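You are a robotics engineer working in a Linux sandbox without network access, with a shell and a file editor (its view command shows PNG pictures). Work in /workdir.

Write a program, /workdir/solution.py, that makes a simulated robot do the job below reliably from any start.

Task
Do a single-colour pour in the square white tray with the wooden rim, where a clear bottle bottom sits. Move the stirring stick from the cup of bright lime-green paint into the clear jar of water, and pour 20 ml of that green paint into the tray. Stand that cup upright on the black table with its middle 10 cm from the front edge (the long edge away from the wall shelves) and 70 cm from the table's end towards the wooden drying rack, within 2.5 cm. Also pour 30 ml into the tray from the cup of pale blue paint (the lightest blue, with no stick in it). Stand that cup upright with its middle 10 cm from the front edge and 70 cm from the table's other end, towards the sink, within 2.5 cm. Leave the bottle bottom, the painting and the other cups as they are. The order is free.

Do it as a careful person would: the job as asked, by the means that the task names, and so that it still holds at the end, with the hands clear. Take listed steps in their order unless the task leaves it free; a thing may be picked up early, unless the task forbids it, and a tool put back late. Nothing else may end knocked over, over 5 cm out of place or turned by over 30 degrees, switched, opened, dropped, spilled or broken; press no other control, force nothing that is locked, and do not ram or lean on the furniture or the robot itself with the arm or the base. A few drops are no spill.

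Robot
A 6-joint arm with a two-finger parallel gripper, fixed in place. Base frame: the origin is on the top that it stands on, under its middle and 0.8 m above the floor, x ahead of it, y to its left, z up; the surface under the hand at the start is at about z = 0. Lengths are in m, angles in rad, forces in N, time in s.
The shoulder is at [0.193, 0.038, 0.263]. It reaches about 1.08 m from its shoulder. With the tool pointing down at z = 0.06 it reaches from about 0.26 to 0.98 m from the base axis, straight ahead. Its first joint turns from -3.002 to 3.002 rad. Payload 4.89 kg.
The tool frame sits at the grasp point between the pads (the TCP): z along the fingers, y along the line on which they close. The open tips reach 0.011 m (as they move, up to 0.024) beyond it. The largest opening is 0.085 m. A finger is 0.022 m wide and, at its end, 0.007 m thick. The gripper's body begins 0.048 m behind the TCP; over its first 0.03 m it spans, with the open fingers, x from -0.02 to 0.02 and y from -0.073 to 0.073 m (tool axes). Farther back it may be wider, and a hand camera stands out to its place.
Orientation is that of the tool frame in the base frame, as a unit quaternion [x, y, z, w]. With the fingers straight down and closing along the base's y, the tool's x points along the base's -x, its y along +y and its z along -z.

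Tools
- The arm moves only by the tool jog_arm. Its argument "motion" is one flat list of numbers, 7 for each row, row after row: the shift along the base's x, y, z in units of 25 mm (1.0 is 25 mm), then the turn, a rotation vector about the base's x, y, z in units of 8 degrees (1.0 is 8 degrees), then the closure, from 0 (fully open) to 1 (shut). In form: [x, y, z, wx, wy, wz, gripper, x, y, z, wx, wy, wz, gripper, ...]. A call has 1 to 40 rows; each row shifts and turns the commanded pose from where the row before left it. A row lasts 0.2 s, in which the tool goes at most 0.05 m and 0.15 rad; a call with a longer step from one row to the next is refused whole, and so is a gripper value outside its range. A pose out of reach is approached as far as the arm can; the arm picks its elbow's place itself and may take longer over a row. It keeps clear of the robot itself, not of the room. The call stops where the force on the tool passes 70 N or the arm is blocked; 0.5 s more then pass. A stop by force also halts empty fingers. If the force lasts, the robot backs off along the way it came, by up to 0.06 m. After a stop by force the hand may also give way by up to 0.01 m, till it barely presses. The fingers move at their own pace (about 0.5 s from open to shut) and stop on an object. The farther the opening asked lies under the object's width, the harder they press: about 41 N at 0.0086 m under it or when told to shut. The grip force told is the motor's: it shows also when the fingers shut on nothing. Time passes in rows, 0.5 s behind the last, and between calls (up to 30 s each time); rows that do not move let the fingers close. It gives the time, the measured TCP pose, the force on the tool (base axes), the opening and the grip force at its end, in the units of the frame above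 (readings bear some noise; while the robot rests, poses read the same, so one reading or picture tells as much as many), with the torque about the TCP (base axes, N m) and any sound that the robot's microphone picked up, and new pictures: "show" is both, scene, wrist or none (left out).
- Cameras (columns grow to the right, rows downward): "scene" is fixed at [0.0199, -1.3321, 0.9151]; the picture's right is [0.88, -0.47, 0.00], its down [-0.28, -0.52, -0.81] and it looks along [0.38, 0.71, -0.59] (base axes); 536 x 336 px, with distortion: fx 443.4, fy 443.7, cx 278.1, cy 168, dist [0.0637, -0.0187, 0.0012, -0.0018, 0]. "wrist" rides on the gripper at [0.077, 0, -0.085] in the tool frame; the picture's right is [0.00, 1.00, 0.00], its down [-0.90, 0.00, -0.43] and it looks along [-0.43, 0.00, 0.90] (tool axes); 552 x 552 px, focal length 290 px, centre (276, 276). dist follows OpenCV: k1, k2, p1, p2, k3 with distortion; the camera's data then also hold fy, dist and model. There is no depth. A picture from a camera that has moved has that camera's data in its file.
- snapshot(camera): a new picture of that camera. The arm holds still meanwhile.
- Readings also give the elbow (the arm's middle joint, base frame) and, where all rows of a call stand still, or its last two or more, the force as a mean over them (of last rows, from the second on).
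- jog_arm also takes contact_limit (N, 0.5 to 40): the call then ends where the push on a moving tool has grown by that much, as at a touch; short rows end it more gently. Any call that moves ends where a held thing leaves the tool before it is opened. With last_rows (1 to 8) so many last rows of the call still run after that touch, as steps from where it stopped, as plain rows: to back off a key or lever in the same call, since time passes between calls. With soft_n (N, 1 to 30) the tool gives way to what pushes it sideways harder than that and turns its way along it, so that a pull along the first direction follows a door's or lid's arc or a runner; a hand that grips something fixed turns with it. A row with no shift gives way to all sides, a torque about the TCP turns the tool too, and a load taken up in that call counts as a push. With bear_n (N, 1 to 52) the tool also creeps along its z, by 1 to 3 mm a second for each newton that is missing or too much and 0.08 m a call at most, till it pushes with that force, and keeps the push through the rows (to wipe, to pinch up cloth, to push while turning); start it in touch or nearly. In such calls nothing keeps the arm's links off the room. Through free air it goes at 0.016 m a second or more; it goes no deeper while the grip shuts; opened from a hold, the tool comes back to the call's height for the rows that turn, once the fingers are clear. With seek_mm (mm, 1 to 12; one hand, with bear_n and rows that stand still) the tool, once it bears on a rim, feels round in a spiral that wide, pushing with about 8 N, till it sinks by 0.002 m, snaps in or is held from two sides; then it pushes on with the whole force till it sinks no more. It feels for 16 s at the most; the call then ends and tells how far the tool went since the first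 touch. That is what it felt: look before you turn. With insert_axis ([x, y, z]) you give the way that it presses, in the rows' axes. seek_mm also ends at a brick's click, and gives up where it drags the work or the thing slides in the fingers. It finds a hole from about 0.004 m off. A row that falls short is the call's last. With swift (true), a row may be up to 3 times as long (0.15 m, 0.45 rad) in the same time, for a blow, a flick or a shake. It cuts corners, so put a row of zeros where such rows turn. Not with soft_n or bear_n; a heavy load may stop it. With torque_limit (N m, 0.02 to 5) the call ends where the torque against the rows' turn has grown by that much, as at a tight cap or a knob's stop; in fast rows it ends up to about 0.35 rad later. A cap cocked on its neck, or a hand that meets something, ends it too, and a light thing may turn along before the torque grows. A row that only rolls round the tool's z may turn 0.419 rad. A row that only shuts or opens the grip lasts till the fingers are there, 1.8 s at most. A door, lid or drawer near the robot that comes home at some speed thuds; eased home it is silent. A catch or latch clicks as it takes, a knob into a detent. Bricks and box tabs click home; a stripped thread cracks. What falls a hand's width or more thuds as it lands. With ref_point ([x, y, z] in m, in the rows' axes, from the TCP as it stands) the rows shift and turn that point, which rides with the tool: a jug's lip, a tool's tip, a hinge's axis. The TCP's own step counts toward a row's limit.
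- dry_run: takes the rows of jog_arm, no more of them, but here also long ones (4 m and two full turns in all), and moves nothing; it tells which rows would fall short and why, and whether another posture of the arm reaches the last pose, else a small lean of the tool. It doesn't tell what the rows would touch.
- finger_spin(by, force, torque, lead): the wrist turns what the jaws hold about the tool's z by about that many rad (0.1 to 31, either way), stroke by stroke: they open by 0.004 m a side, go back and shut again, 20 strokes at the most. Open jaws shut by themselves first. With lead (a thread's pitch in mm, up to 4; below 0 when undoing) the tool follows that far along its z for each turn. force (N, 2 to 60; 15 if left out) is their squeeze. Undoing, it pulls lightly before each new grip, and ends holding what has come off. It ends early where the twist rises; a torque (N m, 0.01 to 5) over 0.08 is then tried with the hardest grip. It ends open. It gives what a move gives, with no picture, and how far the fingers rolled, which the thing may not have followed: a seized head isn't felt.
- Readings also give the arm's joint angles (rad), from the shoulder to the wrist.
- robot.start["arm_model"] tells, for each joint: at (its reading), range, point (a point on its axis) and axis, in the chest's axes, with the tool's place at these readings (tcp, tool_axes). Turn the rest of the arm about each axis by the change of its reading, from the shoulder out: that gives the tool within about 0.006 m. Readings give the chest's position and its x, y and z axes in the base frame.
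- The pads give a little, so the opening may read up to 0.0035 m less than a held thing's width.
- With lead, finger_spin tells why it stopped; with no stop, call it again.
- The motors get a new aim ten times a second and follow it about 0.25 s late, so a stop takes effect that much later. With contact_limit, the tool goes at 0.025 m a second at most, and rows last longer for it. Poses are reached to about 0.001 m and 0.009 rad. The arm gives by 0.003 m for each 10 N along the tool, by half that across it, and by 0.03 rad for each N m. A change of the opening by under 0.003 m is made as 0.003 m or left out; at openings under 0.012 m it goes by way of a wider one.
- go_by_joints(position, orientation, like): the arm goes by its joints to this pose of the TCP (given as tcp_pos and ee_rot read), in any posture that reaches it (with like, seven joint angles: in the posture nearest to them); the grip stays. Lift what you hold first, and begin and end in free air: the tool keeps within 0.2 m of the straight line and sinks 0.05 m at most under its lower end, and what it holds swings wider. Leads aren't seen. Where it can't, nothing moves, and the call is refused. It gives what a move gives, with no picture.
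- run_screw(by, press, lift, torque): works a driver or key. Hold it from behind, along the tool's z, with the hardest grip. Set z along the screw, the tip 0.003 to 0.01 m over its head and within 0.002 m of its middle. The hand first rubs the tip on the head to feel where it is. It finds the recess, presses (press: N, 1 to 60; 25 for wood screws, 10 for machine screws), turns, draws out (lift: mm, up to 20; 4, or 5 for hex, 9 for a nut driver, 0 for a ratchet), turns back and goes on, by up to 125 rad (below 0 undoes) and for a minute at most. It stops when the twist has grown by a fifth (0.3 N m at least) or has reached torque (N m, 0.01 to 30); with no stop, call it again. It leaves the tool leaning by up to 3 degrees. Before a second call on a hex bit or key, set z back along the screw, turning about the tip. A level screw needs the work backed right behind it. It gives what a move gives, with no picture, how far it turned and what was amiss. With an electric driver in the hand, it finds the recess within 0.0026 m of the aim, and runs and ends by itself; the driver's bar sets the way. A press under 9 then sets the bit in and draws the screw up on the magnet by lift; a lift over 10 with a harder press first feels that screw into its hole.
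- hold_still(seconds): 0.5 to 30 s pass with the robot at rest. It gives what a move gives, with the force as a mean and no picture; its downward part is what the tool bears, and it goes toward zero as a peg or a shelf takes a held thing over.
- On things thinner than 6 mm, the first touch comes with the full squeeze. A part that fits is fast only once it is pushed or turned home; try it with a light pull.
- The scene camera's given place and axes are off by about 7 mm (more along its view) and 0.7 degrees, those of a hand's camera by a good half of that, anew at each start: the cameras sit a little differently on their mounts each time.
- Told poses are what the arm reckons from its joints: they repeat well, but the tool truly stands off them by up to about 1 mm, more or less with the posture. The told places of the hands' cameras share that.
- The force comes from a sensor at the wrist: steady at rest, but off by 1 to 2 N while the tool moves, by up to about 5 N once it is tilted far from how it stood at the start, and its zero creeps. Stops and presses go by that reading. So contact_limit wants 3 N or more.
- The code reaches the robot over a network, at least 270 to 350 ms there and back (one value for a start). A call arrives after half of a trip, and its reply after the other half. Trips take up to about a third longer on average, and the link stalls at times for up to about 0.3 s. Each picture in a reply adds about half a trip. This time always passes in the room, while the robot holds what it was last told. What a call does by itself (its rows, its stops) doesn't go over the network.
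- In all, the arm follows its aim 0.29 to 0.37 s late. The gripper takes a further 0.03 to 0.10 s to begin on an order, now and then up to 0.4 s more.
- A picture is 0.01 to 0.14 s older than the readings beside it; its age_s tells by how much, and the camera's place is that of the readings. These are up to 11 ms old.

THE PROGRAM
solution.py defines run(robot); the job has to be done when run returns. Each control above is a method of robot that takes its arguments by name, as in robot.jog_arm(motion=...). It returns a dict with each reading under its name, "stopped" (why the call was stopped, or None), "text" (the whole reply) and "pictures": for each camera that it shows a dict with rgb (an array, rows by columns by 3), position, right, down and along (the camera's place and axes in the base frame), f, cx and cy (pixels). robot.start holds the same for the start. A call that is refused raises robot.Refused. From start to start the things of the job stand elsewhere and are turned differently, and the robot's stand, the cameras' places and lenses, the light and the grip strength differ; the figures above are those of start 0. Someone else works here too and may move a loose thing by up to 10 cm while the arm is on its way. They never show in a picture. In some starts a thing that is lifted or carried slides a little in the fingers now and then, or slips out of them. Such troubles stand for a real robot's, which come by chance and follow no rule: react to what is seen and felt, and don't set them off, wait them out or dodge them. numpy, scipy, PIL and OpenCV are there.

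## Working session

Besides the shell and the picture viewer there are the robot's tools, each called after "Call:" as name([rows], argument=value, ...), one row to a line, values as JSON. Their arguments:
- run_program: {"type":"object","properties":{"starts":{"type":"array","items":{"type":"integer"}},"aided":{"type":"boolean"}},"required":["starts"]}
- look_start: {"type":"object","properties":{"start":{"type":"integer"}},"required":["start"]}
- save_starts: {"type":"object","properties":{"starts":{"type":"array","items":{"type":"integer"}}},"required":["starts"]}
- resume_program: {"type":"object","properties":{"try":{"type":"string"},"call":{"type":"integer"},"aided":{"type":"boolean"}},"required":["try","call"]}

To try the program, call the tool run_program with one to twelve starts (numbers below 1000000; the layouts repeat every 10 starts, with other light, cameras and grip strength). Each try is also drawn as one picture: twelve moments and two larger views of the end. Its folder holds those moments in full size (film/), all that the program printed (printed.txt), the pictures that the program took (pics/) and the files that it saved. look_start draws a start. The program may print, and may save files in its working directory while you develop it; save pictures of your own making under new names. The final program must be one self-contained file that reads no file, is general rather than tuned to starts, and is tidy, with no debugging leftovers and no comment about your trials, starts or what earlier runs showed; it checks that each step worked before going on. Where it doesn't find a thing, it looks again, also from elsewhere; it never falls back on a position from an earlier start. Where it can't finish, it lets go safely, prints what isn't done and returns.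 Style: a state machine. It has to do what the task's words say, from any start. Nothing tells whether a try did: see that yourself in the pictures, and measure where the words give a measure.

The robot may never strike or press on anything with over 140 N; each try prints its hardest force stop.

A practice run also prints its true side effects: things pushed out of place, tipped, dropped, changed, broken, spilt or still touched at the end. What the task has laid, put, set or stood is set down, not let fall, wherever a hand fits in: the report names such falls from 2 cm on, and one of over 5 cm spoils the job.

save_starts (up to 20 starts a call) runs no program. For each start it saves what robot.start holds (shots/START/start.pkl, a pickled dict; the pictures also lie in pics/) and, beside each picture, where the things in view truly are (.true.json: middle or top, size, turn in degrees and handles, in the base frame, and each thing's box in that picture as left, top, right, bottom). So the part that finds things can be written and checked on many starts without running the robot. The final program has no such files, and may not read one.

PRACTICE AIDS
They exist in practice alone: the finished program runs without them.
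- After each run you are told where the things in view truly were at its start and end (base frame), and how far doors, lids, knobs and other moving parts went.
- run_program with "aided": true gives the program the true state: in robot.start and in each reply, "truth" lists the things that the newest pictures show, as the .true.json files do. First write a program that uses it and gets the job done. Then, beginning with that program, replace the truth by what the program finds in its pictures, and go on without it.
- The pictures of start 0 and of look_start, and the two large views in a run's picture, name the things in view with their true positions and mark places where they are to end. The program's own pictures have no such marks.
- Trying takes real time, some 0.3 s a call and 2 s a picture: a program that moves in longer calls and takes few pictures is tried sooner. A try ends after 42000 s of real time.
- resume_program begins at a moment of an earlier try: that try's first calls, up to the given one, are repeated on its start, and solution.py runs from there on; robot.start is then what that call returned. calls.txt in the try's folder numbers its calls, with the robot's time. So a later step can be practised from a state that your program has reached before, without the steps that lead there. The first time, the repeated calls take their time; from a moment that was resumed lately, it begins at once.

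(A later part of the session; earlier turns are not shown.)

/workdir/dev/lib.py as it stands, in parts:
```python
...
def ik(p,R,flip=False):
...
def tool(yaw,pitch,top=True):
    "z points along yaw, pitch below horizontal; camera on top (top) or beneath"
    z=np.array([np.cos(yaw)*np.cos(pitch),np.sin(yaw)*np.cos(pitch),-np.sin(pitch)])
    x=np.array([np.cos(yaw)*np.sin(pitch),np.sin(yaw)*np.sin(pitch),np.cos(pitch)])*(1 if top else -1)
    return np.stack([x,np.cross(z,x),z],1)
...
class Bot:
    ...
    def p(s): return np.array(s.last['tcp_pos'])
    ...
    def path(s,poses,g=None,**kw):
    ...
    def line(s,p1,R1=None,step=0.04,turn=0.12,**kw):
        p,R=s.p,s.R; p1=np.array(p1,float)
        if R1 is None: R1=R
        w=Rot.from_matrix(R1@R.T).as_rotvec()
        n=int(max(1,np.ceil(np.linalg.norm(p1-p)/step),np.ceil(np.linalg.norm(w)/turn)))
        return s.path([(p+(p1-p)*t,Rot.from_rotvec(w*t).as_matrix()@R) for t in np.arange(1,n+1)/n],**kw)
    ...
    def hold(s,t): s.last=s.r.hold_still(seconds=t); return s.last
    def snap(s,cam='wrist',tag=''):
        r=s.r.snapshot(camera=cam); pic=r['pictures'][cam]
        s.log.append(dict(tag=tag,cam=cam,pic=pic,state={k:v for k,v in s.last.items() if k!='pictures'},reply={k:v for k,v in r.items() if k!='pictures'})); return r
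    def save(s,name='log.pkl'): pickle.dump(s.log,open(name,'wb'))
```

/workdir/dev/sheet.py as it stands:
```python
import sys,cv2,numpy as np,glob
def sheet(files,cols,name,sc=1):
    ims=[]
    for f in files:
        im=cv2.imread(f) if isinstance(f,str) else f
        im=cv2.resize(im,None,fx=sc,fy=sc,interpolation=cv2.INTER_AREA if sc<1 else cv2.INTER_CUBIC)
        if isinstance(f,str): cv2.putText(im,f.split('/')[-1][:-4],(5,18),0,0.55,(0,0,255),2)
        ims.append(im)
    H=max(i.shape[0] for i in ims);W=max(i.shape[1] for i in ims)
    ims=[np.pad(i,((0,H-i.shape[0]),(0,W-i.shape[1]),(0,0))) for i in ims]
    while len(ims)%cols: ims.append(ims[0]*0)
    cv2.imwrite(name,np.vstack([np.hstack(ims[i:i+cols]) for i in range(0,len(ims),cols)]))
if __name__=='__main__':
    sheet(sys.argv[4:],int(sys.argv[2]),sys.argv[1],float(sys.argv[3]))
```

View /workdir/pics/a.png

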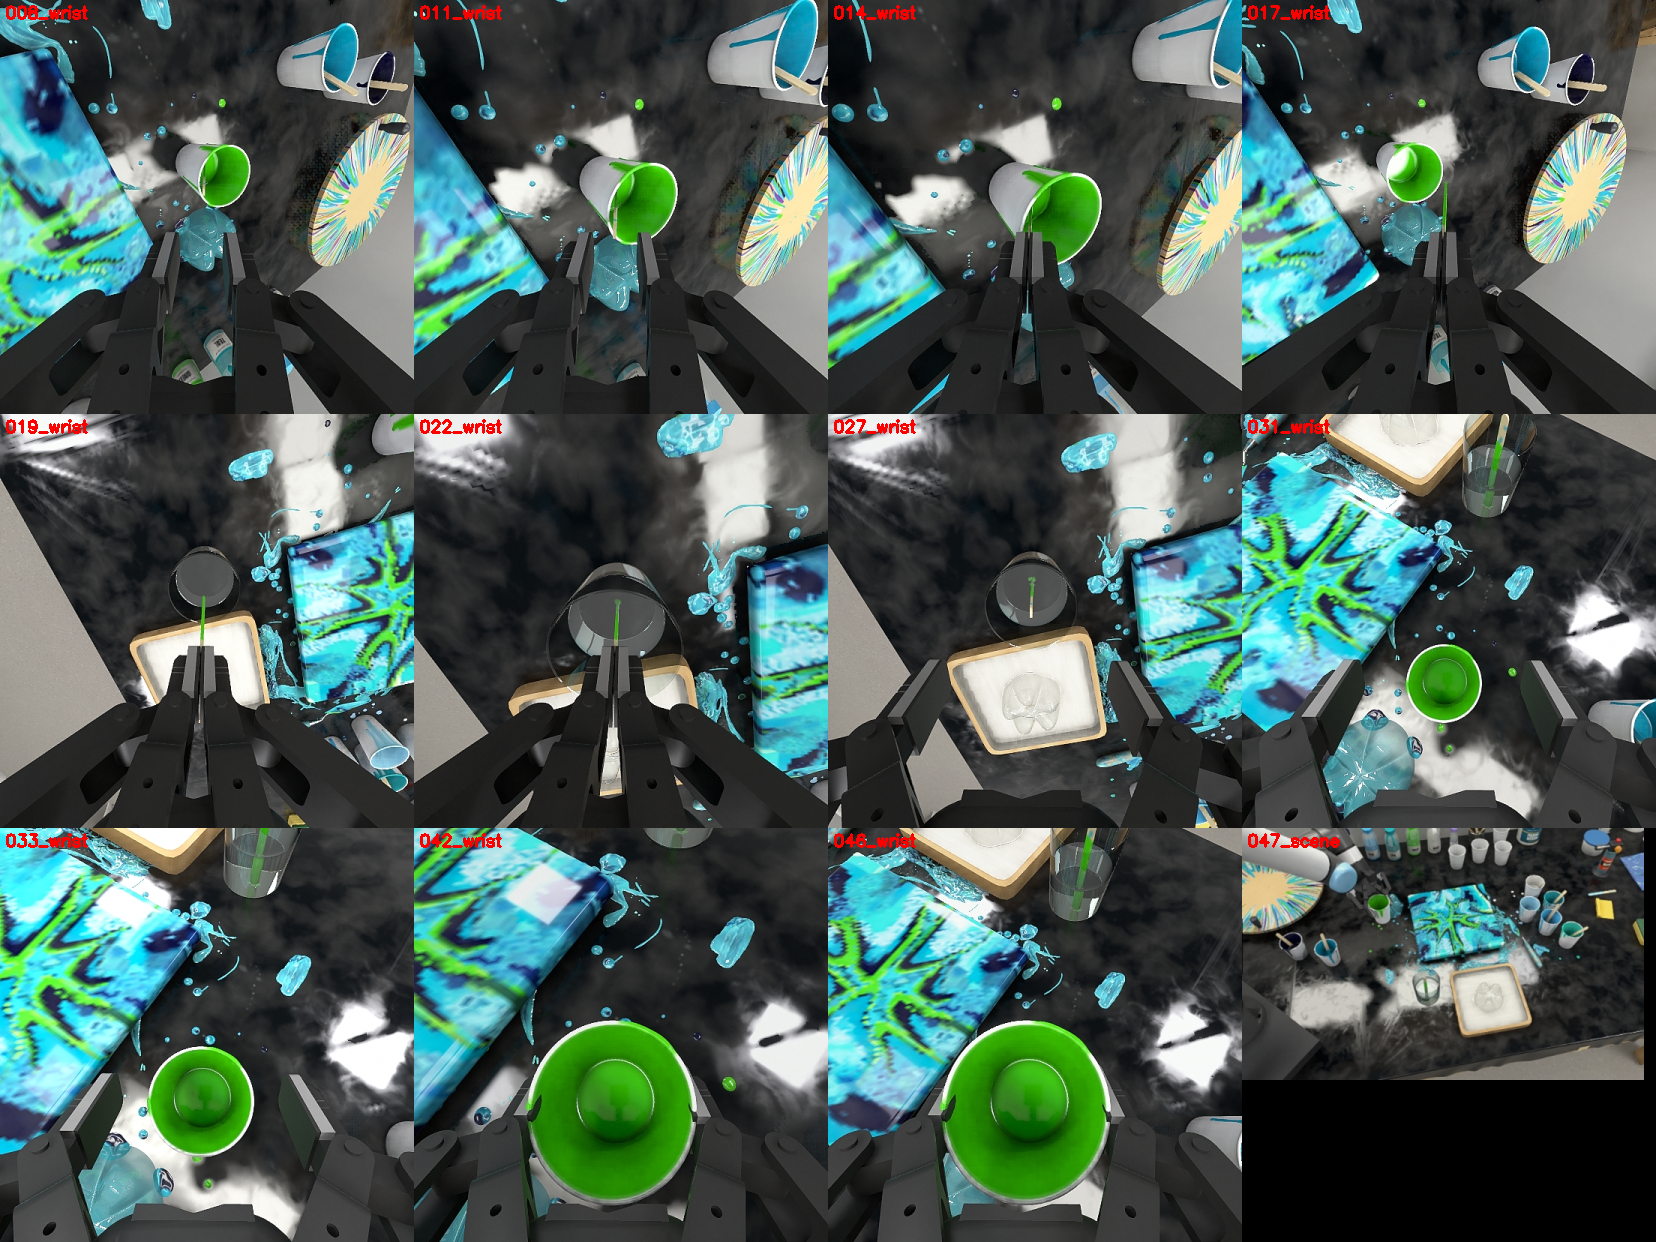

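```bash
cd /workdir; cat > solution.py <<'E'
import sys,os
sys.path.insert(0,'/workdir/dev')
from lib import *
D=np.radians
def run(robot):
    b=Bot(robot); b.g=0.28
    yaw=D(-100); f=np.array([np.cos(yaw),np.sin(yaw),0]); ax=np.cross([0,0,1],f)
    R=tool(yaw,D(50)); lip_t=R.T@(f*0.034+[0,0,0.02])
    def pose(t,lip):
        Rt=tool(yaw,D(50+t)); return lip-Rt@lip_t,Rt
    lip=np.array([0.644,-0.505,0.10])
    for t in (0,40,80): print(ik(*pose(t,lip)))
    b.line(b.p+[0,0,0.08],step=0.02)
    b.line(*pose(0,lip+[0,0,0.14]),step=0.02)
    b.line(*pose(0,lip+[0,0,0.03]),step=0.02)
    r=b.hold(2); b.snap(tag='t0')
    t0=0
    for t in (15,30,40,50,55,58,61,64,67,70,73):
        b.path([pose(x,lip+[0,0,0.03*max(0,1-x/50)]) for x in np.linspace(t0,t,int((t-t0)/1.5)+2)[1:]]); t0=t
        b.snap(tag=f't{t}')
        r=b.hold(3); print(t,r['time'],r['mean force'],r['moment'],r['finger_gap'],r['grasp_force'])
        if t>=64: b.snap(tag=f't{t}b')
    b.snap('scene')
    b.path([pose(x,lip+[0,0,0.03*max(0,1-x/50)]) for x in np.linspace(t0,0,20)[1:]])
    b.snap(tag='back'); b.hold(5); b.snap(tag='back2'); b.snap('scene')
    b.save()
E
```

```text
(no output)
```

Call:
resume_program(try="004_start1", call=38, aided=true)

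```text
start 1: the program ran to its end; ended at 160 s after 48 calls; force stops 0; side effects: cup green is still touched; picture: runs/005_start1/film.png
truly, at the start (base frame, m): green stirring stick middle [0.569, -0.086, 0.053], turned -60.0 degrees; rinse water jar middle [0.453, -0.34, 0.05], turned 50.0 degrees; green paint cup middle [0.563, -0.076, 0.04], turned -45.0 degrees; lipped pouring panel middle [0.552, -0.509, 0.011], turned -45.0 degrees; painting table middle [0.778, -0.283, -0.4], turned -45.0 degrees; pale blue paint cup middle [0.924, -0.451, 0.04], turned -45.0 degrees; painted bottle bottom middle [0.662, 0.003, 0.023], turned -28.0 degrees; wet painting middle [0.747, -0.242, 0.015], turned -43.0 degrees; turquoise stirring stick middle [0.381, 0.017, 0.053], turned 58.0 degrees; turquoise paint cup middle [0.375, 0.007, 0.04], turned -45.0 degrees; navy stirring stick middle [0.326, 0.128, 0.053], turned 105.0 degrees; navy paint cup middle [0.329, 0.117, 0.04], turned -45.0 degrees
truly, at the end (base frame, m): green stirring stick middle [0.452, -0.336, 0.061], turned -149.0 degrees; rinse water jar middle [0.453, -0.34, 0.05], turned 50.0 degrees; green paint cup middle [0.65, -0.471, 0.09], turned -45.0 degrees; lipped pouring panel middle [0.552, -0.509, 0.011], turned -45.0 degrees; painting table middle [0.778, -0.283, -0.4], turned -45.0 degrees; pale blue paint cup middle [0.924, -0.451, 0.04], turned -45.0 degrees; spare bottle bottom middle [0.551, -0.508, 0.029], turned -45.0 degrees; painting spatula middle [0.82, -0.493, 0.01], turned -124.0 degrees; wet painting middle [0.747, -0.242, 0.015], turned -43.0 degrees; blue paint cup middle [0.911, -0.54, 0.04], turned -45.0 degrees; blue stirring stick middle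 [0.928, -0.533, 0.056], turned 10.0 degrees; aqua paint cup middle [0.9, -0.623, 0.04], turned -45.0 degrees; aqua stirring stick middle [0.905, -0.634, 0.053], turned -62.0 degrees; teal paint cup middle [0.996, -0.51, 0.04], turned -45.0 degrees; teal stirring stick middle [1.006, -0.517, 0.053], turned -32.0 degrees; white stirring stick middle [1.02, -0.434, 0.057], turned -120.0 degrees
[-0.6705  0.9025  1.5319  2.8143  2.1716 -2.1858]
[-0.8475  0.8108  1.3168  2.1276  1.5708 -2.2438]
[-1.0043  1.0644  0.767   1.2771  1.122  -2.5303]
15 80.8 [0.1, -0.46, 0.13] [0.1, 0.06, -0.05] 0.0636 10.3
30 88.4 [-0.24, -0.35, -0.27] [0.03, -0.03, -0.02] 0.0636 10.3
40 95.2 [-0.21, 0.2, -0.44] [-0.03, -0.05, -0.04] 0.0636 10.2
50 102.0 [-0.31, 0.25, -0.57] [-0.06, -0.03, -0.05] 0.0636 10.8
55 108.3 [-0.22, 0.64, -0.93] [-0.12, -0.07, -0.09] 0.0636 10.4
58 114.3 [-0.33, 0.56, -1.04] [-0.08, -0.03, -0.06] 0.0636 10.4
61 120.3 [-0.24, 0.48, -0.76] [-0.07, -0.05, -0.07] 0.0636 10.0
64 126.4 [-0.11, 1.16, -1.33] [-0.05, -0.01, -0.05] 0.0636 10.6
67 132.9 [-0.23, 0.8, -1.27] [-0.05, 0.03, -0.03] 0.0636 10.6
70 139.5 [-0.44, 1.11, -1.31] [-0.09, -0.03, -0.08] 0.0636 10.3
73 146.1 [-0.27, 0.93, -1.42] [-0.05, -0.01, -0.05] 0.0636 10.1
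```

```bash
cd /workdir; cat > dev/logsheet.py <<'E'
import sys,pickle,cv2,numpy as np
sys.path.insert(0,'/workdir/dev')
from sheet import sheet
def ls(run,idx,cols,sc,crop=None,out='pics/a.png'):
    L=pickle.load(open(f'/workdir/runs/{run}/log.pkl','rb'))
    ims=[]
    for i in (idx or range(len(L))):
        e=L[i]; im=e['pic']['rgb'][:,:,::-1].copy()
        if crop and e['cam']=='wrist': im=im[crop[1]:crop[3],crop[0]:crop[2]].copy()
        elif crop: im=im[:crop[3]-crop[1],-(crop[2]-crop[0]):].copy()
        cv2.putText(im,f"{i} {e['tag']}",(5,18),0,0.55,(0,0,255),2); ims.append(im)
    sheet(ims,cols,out,sc)
E
python3 -c "
import sys;sys.path.insert(0,'dev')
from logsheet import *
ls('005_start1',[0,1,2,3,4,5,6,7,8,9,10,11,12,13,14,15,17,18,16,19],5,1,(116,130,436,520))"
```

```text
(no output)
```

View /workdir/pics/a.png

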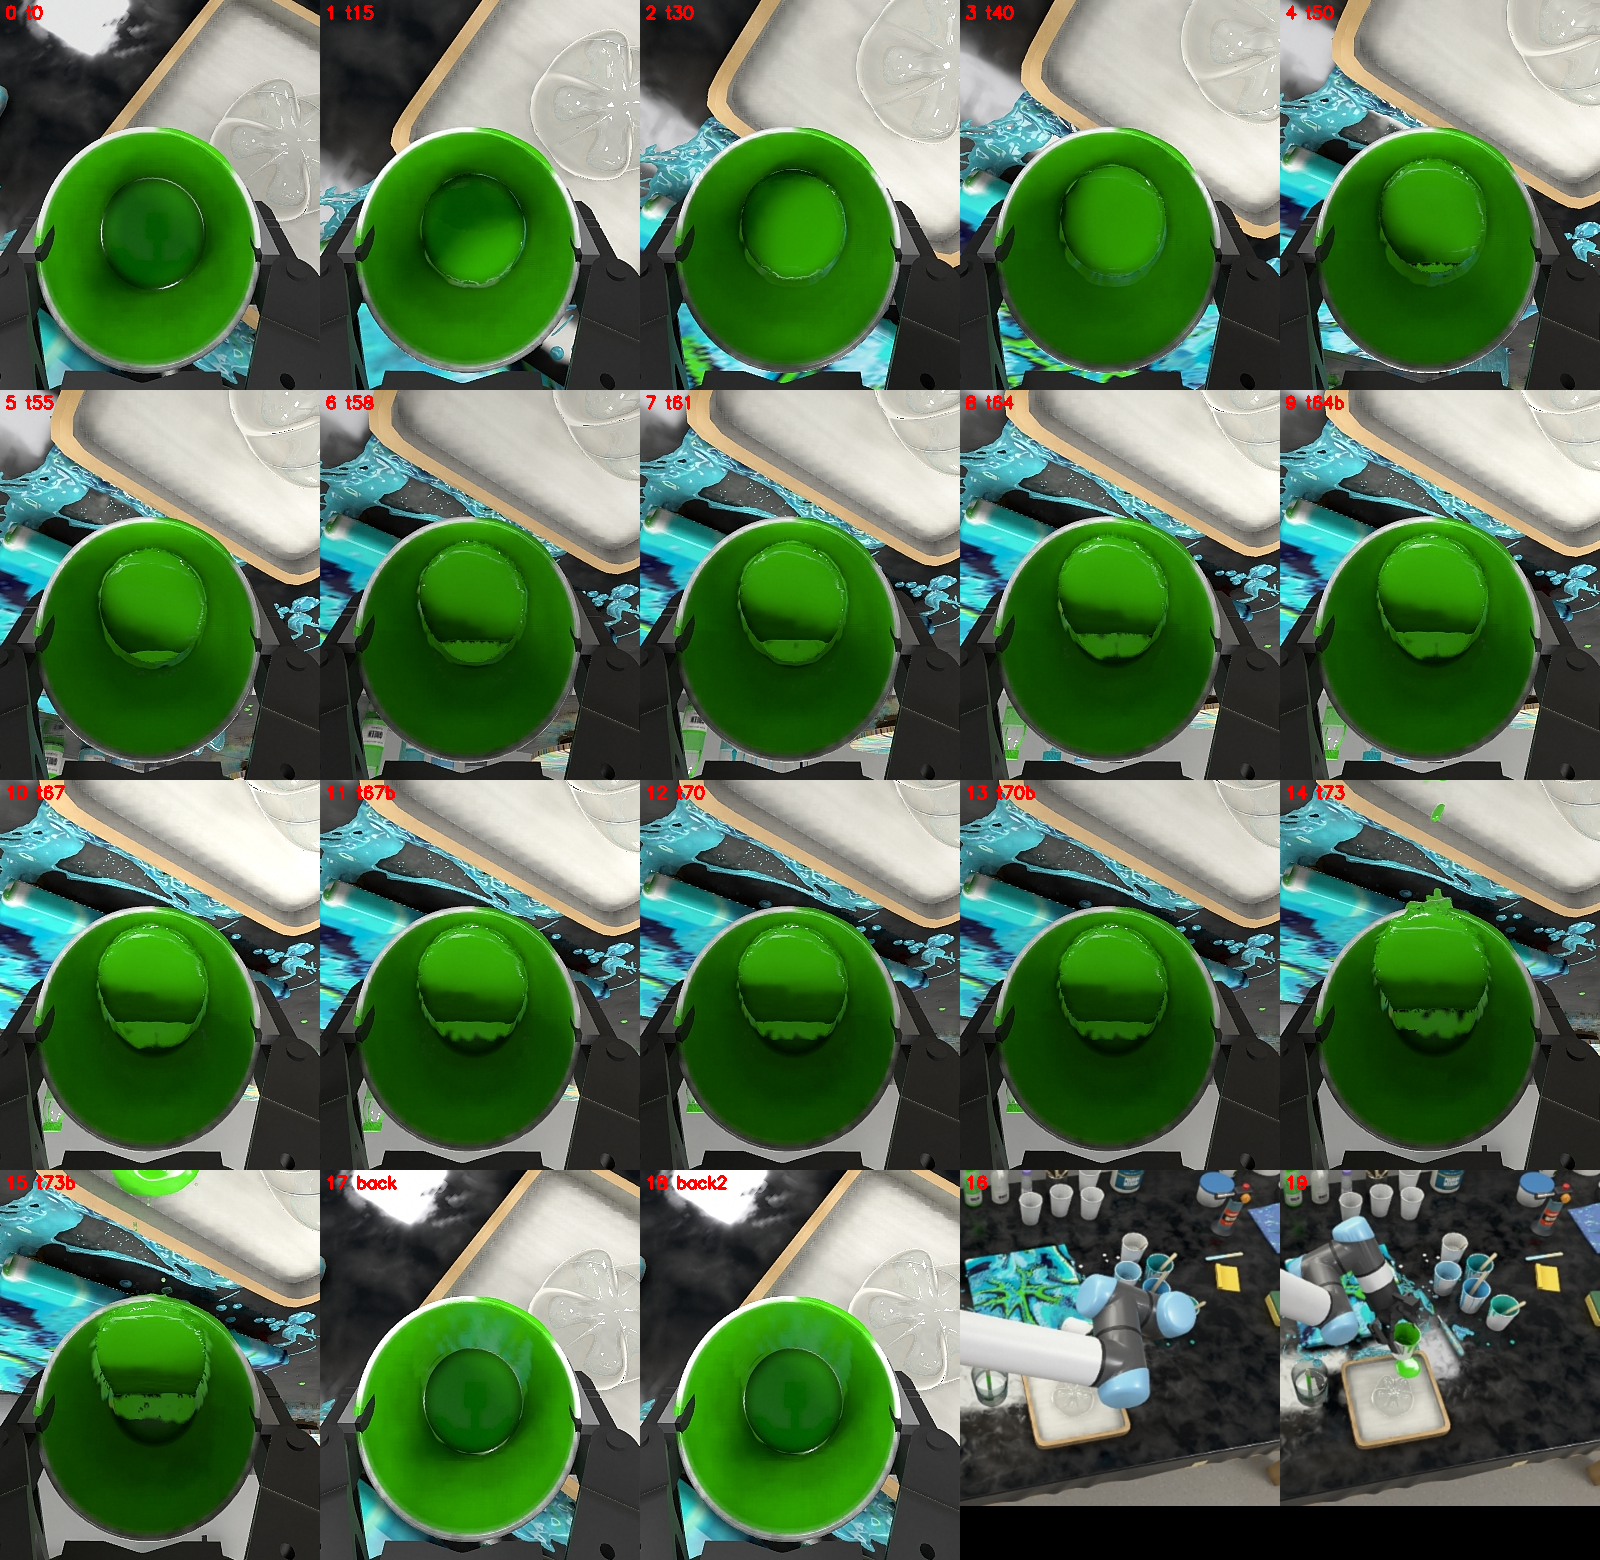

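```bash
cd /workdir; cat > /tmp/a.py <<'E'
import sys;sys.path.insert(0,'dev')
from lib import *
import cv2
L=pickle.load(open('runs/005_start1/log.pkl','rb'))
for e in L:
    if e['cam']!='wrist': continue
    s=e['state'];R=Rot.from_quat(s['ee_rot']).as_matrix();p=e['pic']
    Rc=np.stack([p['right'],p['down'],p['along']],1)
    print(e['tag'],s['time'],s['tcp_pos'],np.degrees(np.arctan2(-R[2,2],R[2,0])).round(2)-50,s['joint angles'],(np.degrees(np.arctan2(-Rc[2,2],-Rc[2,1]))).round(2),R.T@(p['position']-s['tcp_pos']),s['stopped'])
print(L[7]['state']['text'])
print(L[7]['reply'].keys(), L[7]['reply']['truth'])
ims=[cv2.resize(L[i]['pic']['rgb'][280:440,190:350,::-1],None,fx=4,fy=4,interpolation=cv2.INTER_CUBIC) for i in (0,18)]
cv2.imwrite('pics/a.png',np.hstack(ims))
E
python3 /tmp/a.py
```

```text
t0 72.6 [0.6501, -0.4712, 0.1103] -0.07000000000000028 [-0.67, 0.85, 0.0, 1.539, 2.777, 2.169, -2.185] 75.36 [ 0.0773 -0.0003 -0.0846] None
t15 76.3 [0.6501, -0.468, 0.11] 14.819999999999993 [-0.733, 0.794, 0.0, 1.489, 2.527, 1.941, -2.176] 90.27 [ 0.0769 -0.0003 -0.0851] None
t30 84.0 [0.6515, -0.4666, 0.1124] 30.060000000000002 [-0.801, 0.785, 0.0, 1.391, 2.278, 1.712, -2.206] 105.53 [ 0.0771  0.0001 -0.0847] None
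t40 90.8 [0.6506, -0.4666, 0.1125] 39.94 [-0.848, 0.801, 0.0, 1.318, 2.121, 1.569, -2.244] 115.44 [ 0.0771 -0.0005 -0.085 ] None
t50 97.6 [0.6503, -0.4682, 0.1129] 50.489999999999995 [-0.894, 0.845, 0.0, 1.208, 1.929, 1.435, -2.3] 125.99 [ 0.0773 -0.0003 -0.0851] None
t55 103.9 [0.6504, -0.4699, 0.1163] 54.56999999999999 [-0.911, 0.864, 0.0, 1.157, 1.845, 1.386, -2.325] 130.11 [ 0.0771 -0.0002 -0.085 ] None
t58 109.9 [0.6499, -0.4705, 0.1183] 58.31 [-0.929, 0.881, 0.0, 1.121, 1.782, 1.337, -2.351] 133.8 [ 0.0769 -0.0004 -0.0852] None
t61 115.9 [0.65, -0.4709, 0.1202] 60.599999999999994 [-0.935, 0.895, 0.0, 1.086, 1.728, 1.314, -2.367] 136.04 [ 0.0772 -0.0002 -0.0849] None
t64 121.9 [0.6495, -0.4733, 0.1217] 64.29 [-0.953, 0.92, 0.0, 1.038, 1.656, 1.271, -2.396] 139.75 [ 0.077  -0.0003 -0.0851] None
t64b 126.4 [0.6495, -0.473, 0.1215] 64.29 [-0.953, 0.92, 0.0, 1.038, 1.656, 1.269, -2.396] 139.75 [ 0.0771 -0.0003 -0.0854] None
t67 128.5 [0.6492, -0.4732, 0.1237] 66.91 [-0.96, 0.941, 0.0, 0.995, 1.588, 1.246, -2.412] 142.42 [ 0.0771 -0.0001 -0.0852] None
t67b 132.9 [0.6491, -0.4733, 0.1238] 66.91 [-0.96, 0.941, 0.0, 0.993, 1.588, 1.248, -2.412] 142.41 [ 0.077  -0.0003 -0.0852] None
t70 135.1 [0.6494, -0.4752, 0.1249] 69.76 [-0.97, 0.967, 0.0, 0.946, 1.522, 1.218, -2.438] 145.29 [ 0.0769 -0.0005 -0.0847] None
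t70b 139.5 [0.6494, -0.4751, 0.1249] 69.76 [-0.97, 0.967, 0.0, 0.946, 1.522, 1.218, -2.438] 145.28 [ 0.0769 -0.0004 -0.0849] None
t73 141.7 [0.6486, -0.4767, 0.1262] 73.34 [-0.984, 0.995, 0.0, 0.897, 1.449, 1.18, -2.463] 148.8 [ 0.0769 -0.0005 -0.0848] None
t73b 146.1 [0.6488, -0.4767, 0.1262] 73.32 [-0.984, 0.995, 0.0, 0.897, 1.449, 1.18, -2.463] 148.79 [ 0.0769 -0.0001 -0.0848] None
back 152.0 [0.6494, -0.4714, 0.1108] 0.14999999999999858 [-0.672, 0.846, 0.0, 1.538, 2.763, 2.168, -2.185] 75.64 [ 0.0772 -0.0004 -0.0848] None
back2 158.5 [0.6495, -0.4714, 0.1109] 0.14999999999999858 [-0.672, 0.846, 0.0, 1.536, 2.761, 2.169, -2.185] 75.65 [ 0.0772 -0.0003 -0.0847] None
time: 115.9
tcp_pos: [0.65, -0.4709, 0.1202]
ee_rot: [-0.633, 0.753, 0.116, 0.136]
ft_force: [0.0, 0.5, -0.6]
moment: [-0.05, 0.01, -0.05]
finger_gap: 0.0636
grasp_force: 10.5
joint angles: [-0.935, 0.895, 0.0, 1.086, 1.728, 1.314, -2.367]
elbow: [0.263, -0.263, 0.5289]
joints allow a turn about the tool's z of: [5.411, -0.698]
chest position: [0.0001, -0.0, 0.2631]
chest axes: [[1.0, 0.0, 0.0], [0.0, 1.0, 0.0], [0.0, 0.0, 1.0]]
dict_keys(['stopped', 'text', 'taken', 'truth']) [{'name': 'green stirring stick', 'centre': [0.452, -0.336, 0.061], 'size': [0.002, 0.01, 0.114], 'yaw': -149.0, 'tilt': 0, 'foot_top_z': [0.004, 0.118]}, {'name': 'rinse water jar', 'centre': [0.453, -0.34, 0.05], 'size': [0.084, 0.084, 0.1], 'yaw': 50.0, 'tilt': 0, 'foot_top_z': [0.0, 0.1]}, {'name': 'green paint cup', 'centre': [0.653, -0.453, 0.109], 'size': [0.068, 0.068, 0.08], 'yaw': -29.0, 'tilt': 60, 'foot_top_z': [0.048, 0.17]}, {'name': 'lipped pouring panel', 'centre': [0.552, -0.509, 0.011], 'size': [0.22, 0.22, 0.022], 'yaw': -45.0, 'tilt': 0, 'foot_top_z': [0.0, 0.022]}, {'name': 'painting table', 'centre': [0.778, -0.283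, -0.4], 'size': [1.907, 1.007, 0.8], 'yaw': -45.0, 'tilt': 0, 'foot_top_z': [-0.8, 0.0]}, {'name': 'pale blue paint cup', 'centre': [0.924, -0.451, 0.04], 'size': [0.068, 0.068, 0.08], 'yaw': -45.0, 'tilt': 0, 'foot_top_z': [0.0, 0.08]}, {'name': 'spare bottle bottom', 'centre': [0.551, -0.508, 0.029], 'size': [0.098, 0.099, 0.045], 'yaw': -45.0, 'tilt': 0, 'foot_top_z': [0.006, 0.051]}, {'name': 'painting spatula', 'centre': [0.82, -0.493, 0.01], 'size': [0.237, 0.023, 0.019], 'yaw': -124.0, 'tilt': 0, 'foot_top_z': [0.0, 0.02]}, {'name': 'wet painting', 'centre': [0.747, -0.242, 0.015], 'size': [0.301, 0.301, 0.03], 'yaw': -43.0, 'tilt': 0, 'foot_top_z': [0.0, 0.03]}, {'name': 'blue paint cup', 'centre': [0.911, -0.54, 0.04], 'size': [0.068, 0.068, 0.08], 'yaw': -45.0, 'tilt': 0, 'foot_top_z': [0.0, 0.08]}, {'name': 'blue stirring stick', 'centre': [0.928, -0.533, 0.056], 'size': [0.002, 0.01, 0.114], 'yaw': 10.0, 'tilt': 26, 'foot_top_z': [0.004, 0.109]}, {'name': 'aqua paint cup', 'centre': [0.9, -0.623, 0.04], 'size': [0.068, 0.068, 0.08], 'yaw': -45.0, 'tilt': 0, 'foot_top_z': [0.0, 0.08]}, {'name': 'aqua stirring stick', 'centre': [0.905, -0.634, 0.053], 'size': [0.002, 0.01, 0.114], 'yaw': -62.0, 'tilt': 32, 'foot_top_z': [0.004, 0.102]}, {'name': 'teal paint cup', 'centre': [0.996, -0.51, 0.04], 'size': [0.068, 0.068, 0.08], 'yaw': -45.0, 'tilt': 0, 'foot_top_z': [0.0, 0.08]}, {'name': 'teal stirring stick', 'centre': [1.006, -0.517, 0.053], 'size': [0.002, 0.01, 0.114], 'yaw': -32.0, 'tilt': 32, 'foot_top_z': [0.004, 0.102]}, {'name': 'white stirring stick', 'centre': [1.02, -0.434, 0.057], 'size': [0.002, 0.01, 0.114], 'yaw': -120.0, 'tilt': 23, 'foot_top_z': [0.004, 0.111]}]
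```

View /workdir/pics/a.png

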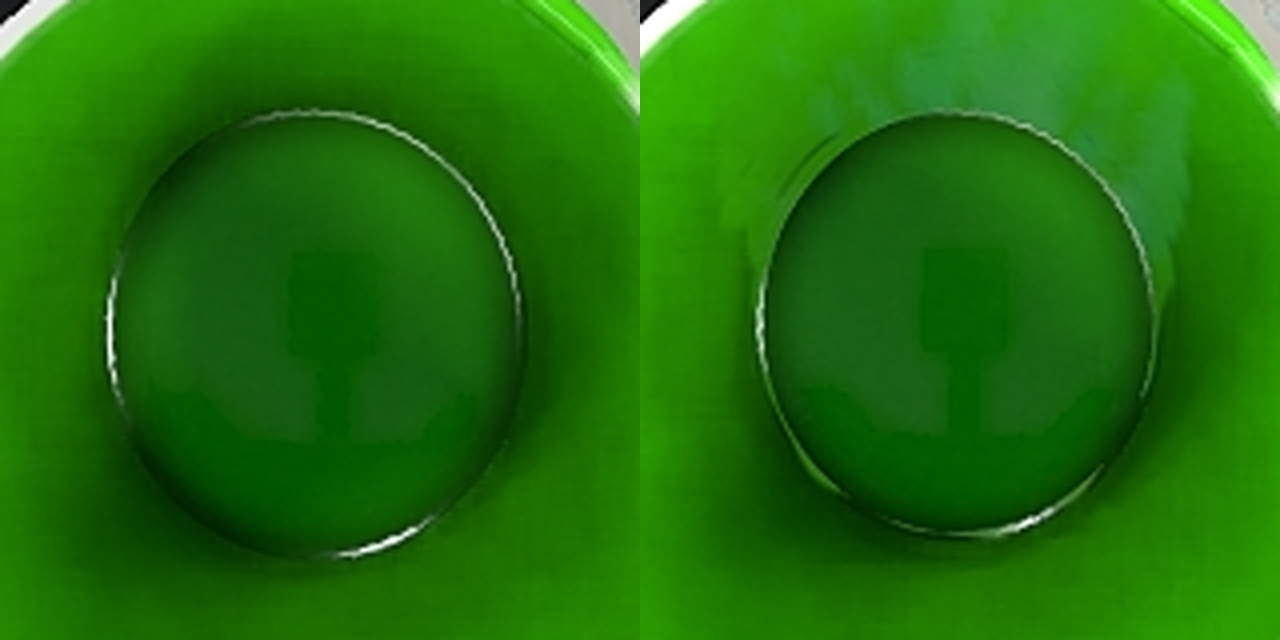

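```bash
cd /workdir
cat > solution.py <<'E'
import sys,os
sys.path.insert(0,'/workdir/dev')
from lib import *
D=np.radians
def run(robot):
    b=Bot(robot); b.g=0.28
    yaw=D(-100); f=np.array([np.cos(yaw),np.sin(yaw),0]); ax=np.cross([0,0,1],f)
    R=tool(yaw,D(50)); lip_t=R.T@(f*0.034+[0,0,0.02])
    def pose(t,lip):
        Rt=tool(yaw,D(50+t)); return lip-Rt@lip_t,Rt
    lip=np.array([0.635,-0.509,0.10])
    b.line(b.p+[0,0,0.08],step=0.02)
    b.line(*pose(0,lip+[0,0,0.14]),step=0.02)
    b.line(*pose(0,lip+[0,0,0.03]),step=0.02)
    tl=lambda: np.degrees(np.arctan2(-b.R[2,2],b.R[2,0]))-50
    cmd=list(pose(0,lip+[0,0,0.03]))
    def go(poses):
        rows=[]
        for p1,R1 in poses:
            rows+=[*((p1-cmd[0])/0.025),*(Rot.from_matrix(R1@cmd[1].T).as_rotvec()/np.radians(8)),b.g]; cmd[:]=p1,R1
        b.last=robot.jog_arm(motion=[float(x) for x in rows])
    P=lambda x: pose(x,lip+[0,0,0.03*max(0,1-x/50)])
    for i in range(3): go([P(0)]); print('zero',tl(),b.p-cmd[0])
    b.hold(2); b.snap(tag='t0')
    for t in (69,70.5,72,73.5,75,76.5,78,80,82,85,90):
        go([P(x) for x in list(np.linspace(0,t-8,14)[1:])+list(np.linspace(t-8,t,9)[1:])])
        a=tl(); b.hold(8); b.snap(tag=f't{t}'); print(t,a,tl(),b.p-cmd[0])
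        go([P(x) for x in np.linspace(t,0,18)[1:]]); print('   back',tl(),b.p-cmd[0])
        b.hold(2); b.snap(tag=f'b{t}')
        go([(P(0)[0]-f*k*0.012+[0,0,k*0.012],R) for k in range(1,8)]); b.snap(tag=f'p{t}')
        go([(P(0)[0]-f*k*0.012+[0,0,k*0.012],R) for k in range(6,-1,-1)])
    b.save()
E
```

```text
(no output)
```

Call:
resume_program(try="004_start1", call=38, aided=true)

```text
start 1: the program ran to its end; ended at 384 s after 107 calls; force stops 0; side effects: cup green is still touched; picture: runs/006_start1/film.png
truly, at the start (base frame, m): green stirring stick middle [0.569, -0.086, 0.053], turned -60.0 degrees; rinse water jar middle [0.453, -0.34, 0.05], turned 50.0 degrees; green paint cup middle [0.563, -0.076, 0.04], turned -45.0 degrees; lipped pouring panel middle [0.552, -0.509, 0.011], turned -45.0 degrees; painting table middle [0.778, -0.283, -0.4], turned -45.0 degrees; pale blue paint cup middle [0.924, -0.451, 0.04], turned -45.0 degrees; painted bottle bottom middle [0.662, 0.003, 0.023], turned -28.0 degrees; wet painting middle [0.747, -0.242, 0.015], turned -43.0 degrees; turquoise stirring stick middle [0.381, 0.017, 0.053], turned 58.0 degrees; turquoise paint cup middle [0.375, 0.007, 0.04], turned -45.0 degrees; navy stirring stick middle [0.326, 0.128, 0.053], turned 105.0 degrees; navy paint cup middle [0.329, 0.117, 0.04], turned -45.0 degrees
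truly, at the end (base frame, m): green stirring stick middle [0.452, -0.336, 0.061], turned -149.0 degrees; rinse water jar middle [0.453, -0.34, 0.05], turned 50.0 degrees; green paint cup middle [0.639, -0.477, 0.09], turned -45.0 degrees; lipped pouring panel middle [0.552, -0.509, 0.011], turned -45.0 degrees; painting table middle [0.778, -0.283, -0.4], turned -45.0 degrees; pale blue paint cup middle [0.924, -0.451, 0.04], turned -45.0 degrees; spare bottle bottom middle [0.551, -0.508, 0.029], turned -45.0 degrees; painting spatula middle [0.82, -0.493, 0.01], turned -124.0 degrees; wet painting middle [0.747, -0.242, 0.015], turned -43.0 degrees; blue paint cup middle [0.911, -0.54, 0.04], turned -45.0 degrees; blue stirring stick middle [0.928, -0.533, 0.056], turned 10.0 degrees; aqua paint cup middle [0.9, -0.623, 0.04], turned -45.0 degrees; aqua stirring stick middle [0.905, -0.634, 0.053], turned -62.0 degrees; teal paint cup middle [0.996, -0.51, 0.04], turned -45.0 degrees; teal stirring stick middle [1.006, -0.517, 0.053], turned -32.0 degrees; white stirring stick middle [1.02, -0.434, 0.057], turned -120.0 degrees
zero -0.07445978534817499 [0.0003 0.0006 0.0008]
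zero -0.07445978534817499 [0.0003 0.0006 0.0008]
zero -0.07445978534817499 [0.0003 0.0006 0.0008]
69 68.87306903804054 68.87306903804054 [-0.0002  0.0005  0.0007]
   back -0.15682493850836465 [0.0003 0.0009 0.0002]
70.5 70.29792379086349 70.29792379086349 [-0.0005  0.0003  0.0005]
   back -0.35190448714068623 [0.0002 0.0004 0.0011]
72 72.04827659923905 72.04827659923905 [-0.0007  0.0001  0.0003]
   back -0.19508345078308764 [-0.0009  0.0007  0.0005]
73.5 73.31175493122355 73.31175493122355 [-0.0009  0.0002 -0.0004]
   back -0.32968718813075526 [-0.0011  0.001   0.0004]
75 74.83826443603792 74.76339560774476 [-0.0005  0.0005 -0.0003]
   back -0.10916224536009622 [-0.001   0.0009  0.0001]
76.5 76.1985203242242 76.2687125569283 [-0.0014  0.0004  0.0003]
   back -0.3045997320818614 [-0.0015  0.0008  0.0004]
78 77.63194373709018 77.63194373709018 [-0.0013 -0.0001 -0.0003]
   back -0.3938726732413613 [-0.0013  0.0004  0.0002]
80 79.56387785357316 79.56387785357316 [-0.0016  0.0001  0.0004]
   back -0.49053508424080405 [-0.0021  0.     -0.0002]
82 81.29045764499128 81.29045764499128 [-0.0012  0.0003  0.0005]
   back -0.45117101207939925 [-0.0015  0.0003  0.0004]
85 84.43487576386619 84.51027672522281 [-0.0015  0.0006  0.0004]
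   back -0.4374433517757197 [-0.0013  0.0007  0.0003]
90 89.63529326458459 89.63529326458459 [-0.0013  0.0004  0.0005]
   back -0.38238399543709534 [-0.0015  0.0007  0.0005]
```

```bash
cd /workdir; python3 -c "
import sys;sys.path.insert(0,'dev')
from logsheet import *
ls('006_start1',[0]+list(range(2,34,3)),6,1.5,(180,270,360,450),'pics/a.png')
ls('006_start1',list(range(3,34,3))+[13],6,0.7,(100,0,480,300),'pics/b.png')
a=cv2.imread('pics/a.png');b=cv2.imread('pics/b.png');cv2.imwrite('pics/a.png',np.vstack([a[:,:b.shape[1]],b]))"
```

```text
(no output)
```

View /workdir/pics/a.png

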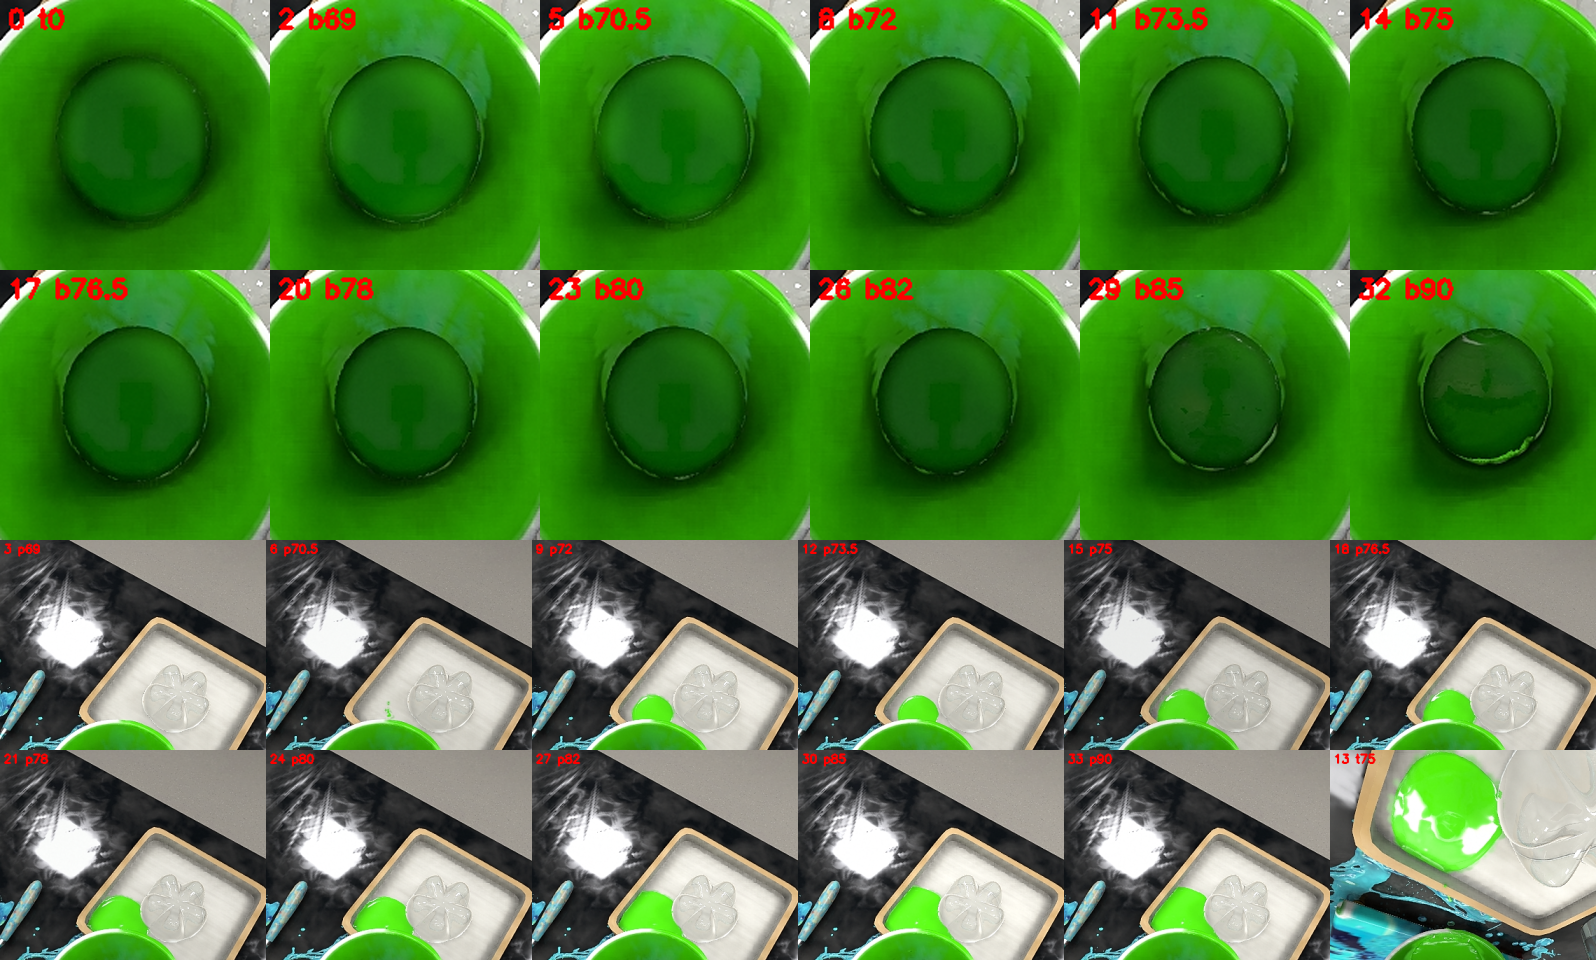

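```bash
cd /workdir; cat > dev/ring0.py <<'E'
import sys;sys.path.insert(0,'/workdir/dev')
from lib import *
import cv2
from scipy.ndimage import map_coordinates
from scipy.optimize import least_squares
def proj(pic,P):
    d=P-pic['position']; z=d@pic['along']
    return np.stack([pic['cx']+pic['f']*(d@pic['right'])/z,pic['cy']+pic['f']*(d@pic['down'])/z],-1)
def samp(pic,P,off=-0.5):
    uv=proj(pic,P)+off
    return np.stack([map_coordinates(pic['rgb'][:,:,c].astype(float),[uv[...,1],uv[...,0]],order=3) for c in range(3)],-1)
def polar(pic,c,rs,n=180):
    a=np.arange(n)*2*np.pi/n
    return samp(pic,c+rs[:,None,None]*np.stack([np.cos(a),np.sin(a),0*a],-1)[None])
if __name__=='__main__':
    L=pickle.load(open('runs/006_start1/log.pkl','rb'))
    out=[]
    for i in [0]+list(range(2,34,3)):
        e=L[i];pic=e['pic'];tr=[t for t in e['reply']['truth'] if t['name']=='green paint cup'][0]
        s=e['state'];R=Rot.from_quat(s['ee_rot']).as_matrix()
        # direction of ring centre: fixed guess, refined by sharpness
        c0=np.array(s['tcp_pos'])+[0,0,-0.04]
        rs=np.arange(0.02,0.032,0.0001)
        def sc(d):
            P=polar(pic,c0+[d[0],d[1],0],rs[::2],60)[:,:,1]; g=np.abs(np.diff(np.log(P+10),axis=0)).mean(1); return g.max()
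        ds=[(x,y) for x in np.arange(-0.004,0.0041,0.0005) for y in np.arange(-0.004,0.0041,0.0005)]
        import scipy.ndimage as nd
        pic=dict(pic)
        best=max(ds[::1],key=lambda d:(lambda uv:np.abs(np.diff(np.log(10+cv2.remap(pic['rgb'][:,:,1].astype(np.float32),uv[...,0].astype(np.float32),uv[...,1].astype(np.float32),cv2.INTER_LINEAR)),axis=0)).mean(1).max())(proj(pic,c0+[d[0],d[1],0]+rs[::2,None,None]*np.stack([np.cos(np.arange(60)/60*6.283),np.sin(np.arange(60)/60*6.283),np.zeros(60)],-1)[None])-0.5))
        P=polar(pic,c0+[best[0],best[1],0],rs,360)
        g=np.diff(np.log(P[:,:,1]+10),axis=0).mean(1)
        print(e['tag'],np.array(best),'r',rs[g.argmax()].round(4),'dist',(pic['position']-c0), tr['centre'],tr['tilt'])
        out.append(np.clip(P*1.6,0,255).astype(np.uint8)[:,:,::-1])
    cv2.imwrite('pics/a.png',np.vstack([np.hstack(out[i:i+4]) for i in range(0,12,4)]))
    b=np.hstack([L[i]['pic']['rgb'][40:340,170:350,::-1] for i in range(4,28,3)])
    cv2.imwrite('pics/a.png',np.vstack([cv2.imread('pics/a.png'),b]))
E
python3 dev/ring0.py
```

```text
t0 [ 0.0035 -0.002 ] r 0.0282 dist [-0.0014 -0.0044  0.1545] [0.642, -0.475, 0.09] 0
b69 [ 0.0035 -0.0025] r 0.026 dist [-0.0012 -0.0041  0.1547] [0.642, -0.475, 0.089] 1
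b70.5 [ 0.0035 -0.002 ] r 0.0265 dist [-0.001  -0.0042  0.1549] [0.641, -0.475, 0.089] 1
b72 [ 0.003  -0.0025] r 0.0253 dist [-0.0011 -0.0043  0.1546] [0.64, -0.475, 0.09] 1
b73.5 [ 0.0035 -0.0025] r 0.0256 dist [-0.0006 -0.0044  0.1547] [0.64, -0.475, 0.09] 1
b75 [ 0.003  -0.0025] r 0.0249 dist [-0.0005 -0.0043  0.1547] [0.64, -0.475, 0.089] 1
b76.5 [ 0.003 -0.003] r 0.0246 dist [ 0.     -0.0039  0.1546] [0.64, -0.475, 0.09] 2
b78 [ 0.0025 -0.0035] r 0.0243 dist [-0.0005 -0.0042  0.1549] [0.64, -0.476, 0.089] 2
b80 [ 0.0025 -0.0035] r 0.0245 dist [ 0.0002 -0.0039  0.1549] [0.639, -0.477, 0.089] 2
b82 [ 0.002 -0.004] r 0.0232 dist [-0.0001 -0.0038  0.1547] [0.639, -0.476, 0.09] 2
b85 [ 0.0025 -0.004 ] r 0.0224 dist [-0.0004 -0.0042  0.1546] [0.639, -0.476, 0.089] 3
b90 [ 0.002  -0.0035] r 0.0226 dist [-0.0002 -0.0044  0.1546] [0.639, -0.476, 0.09] 3
```

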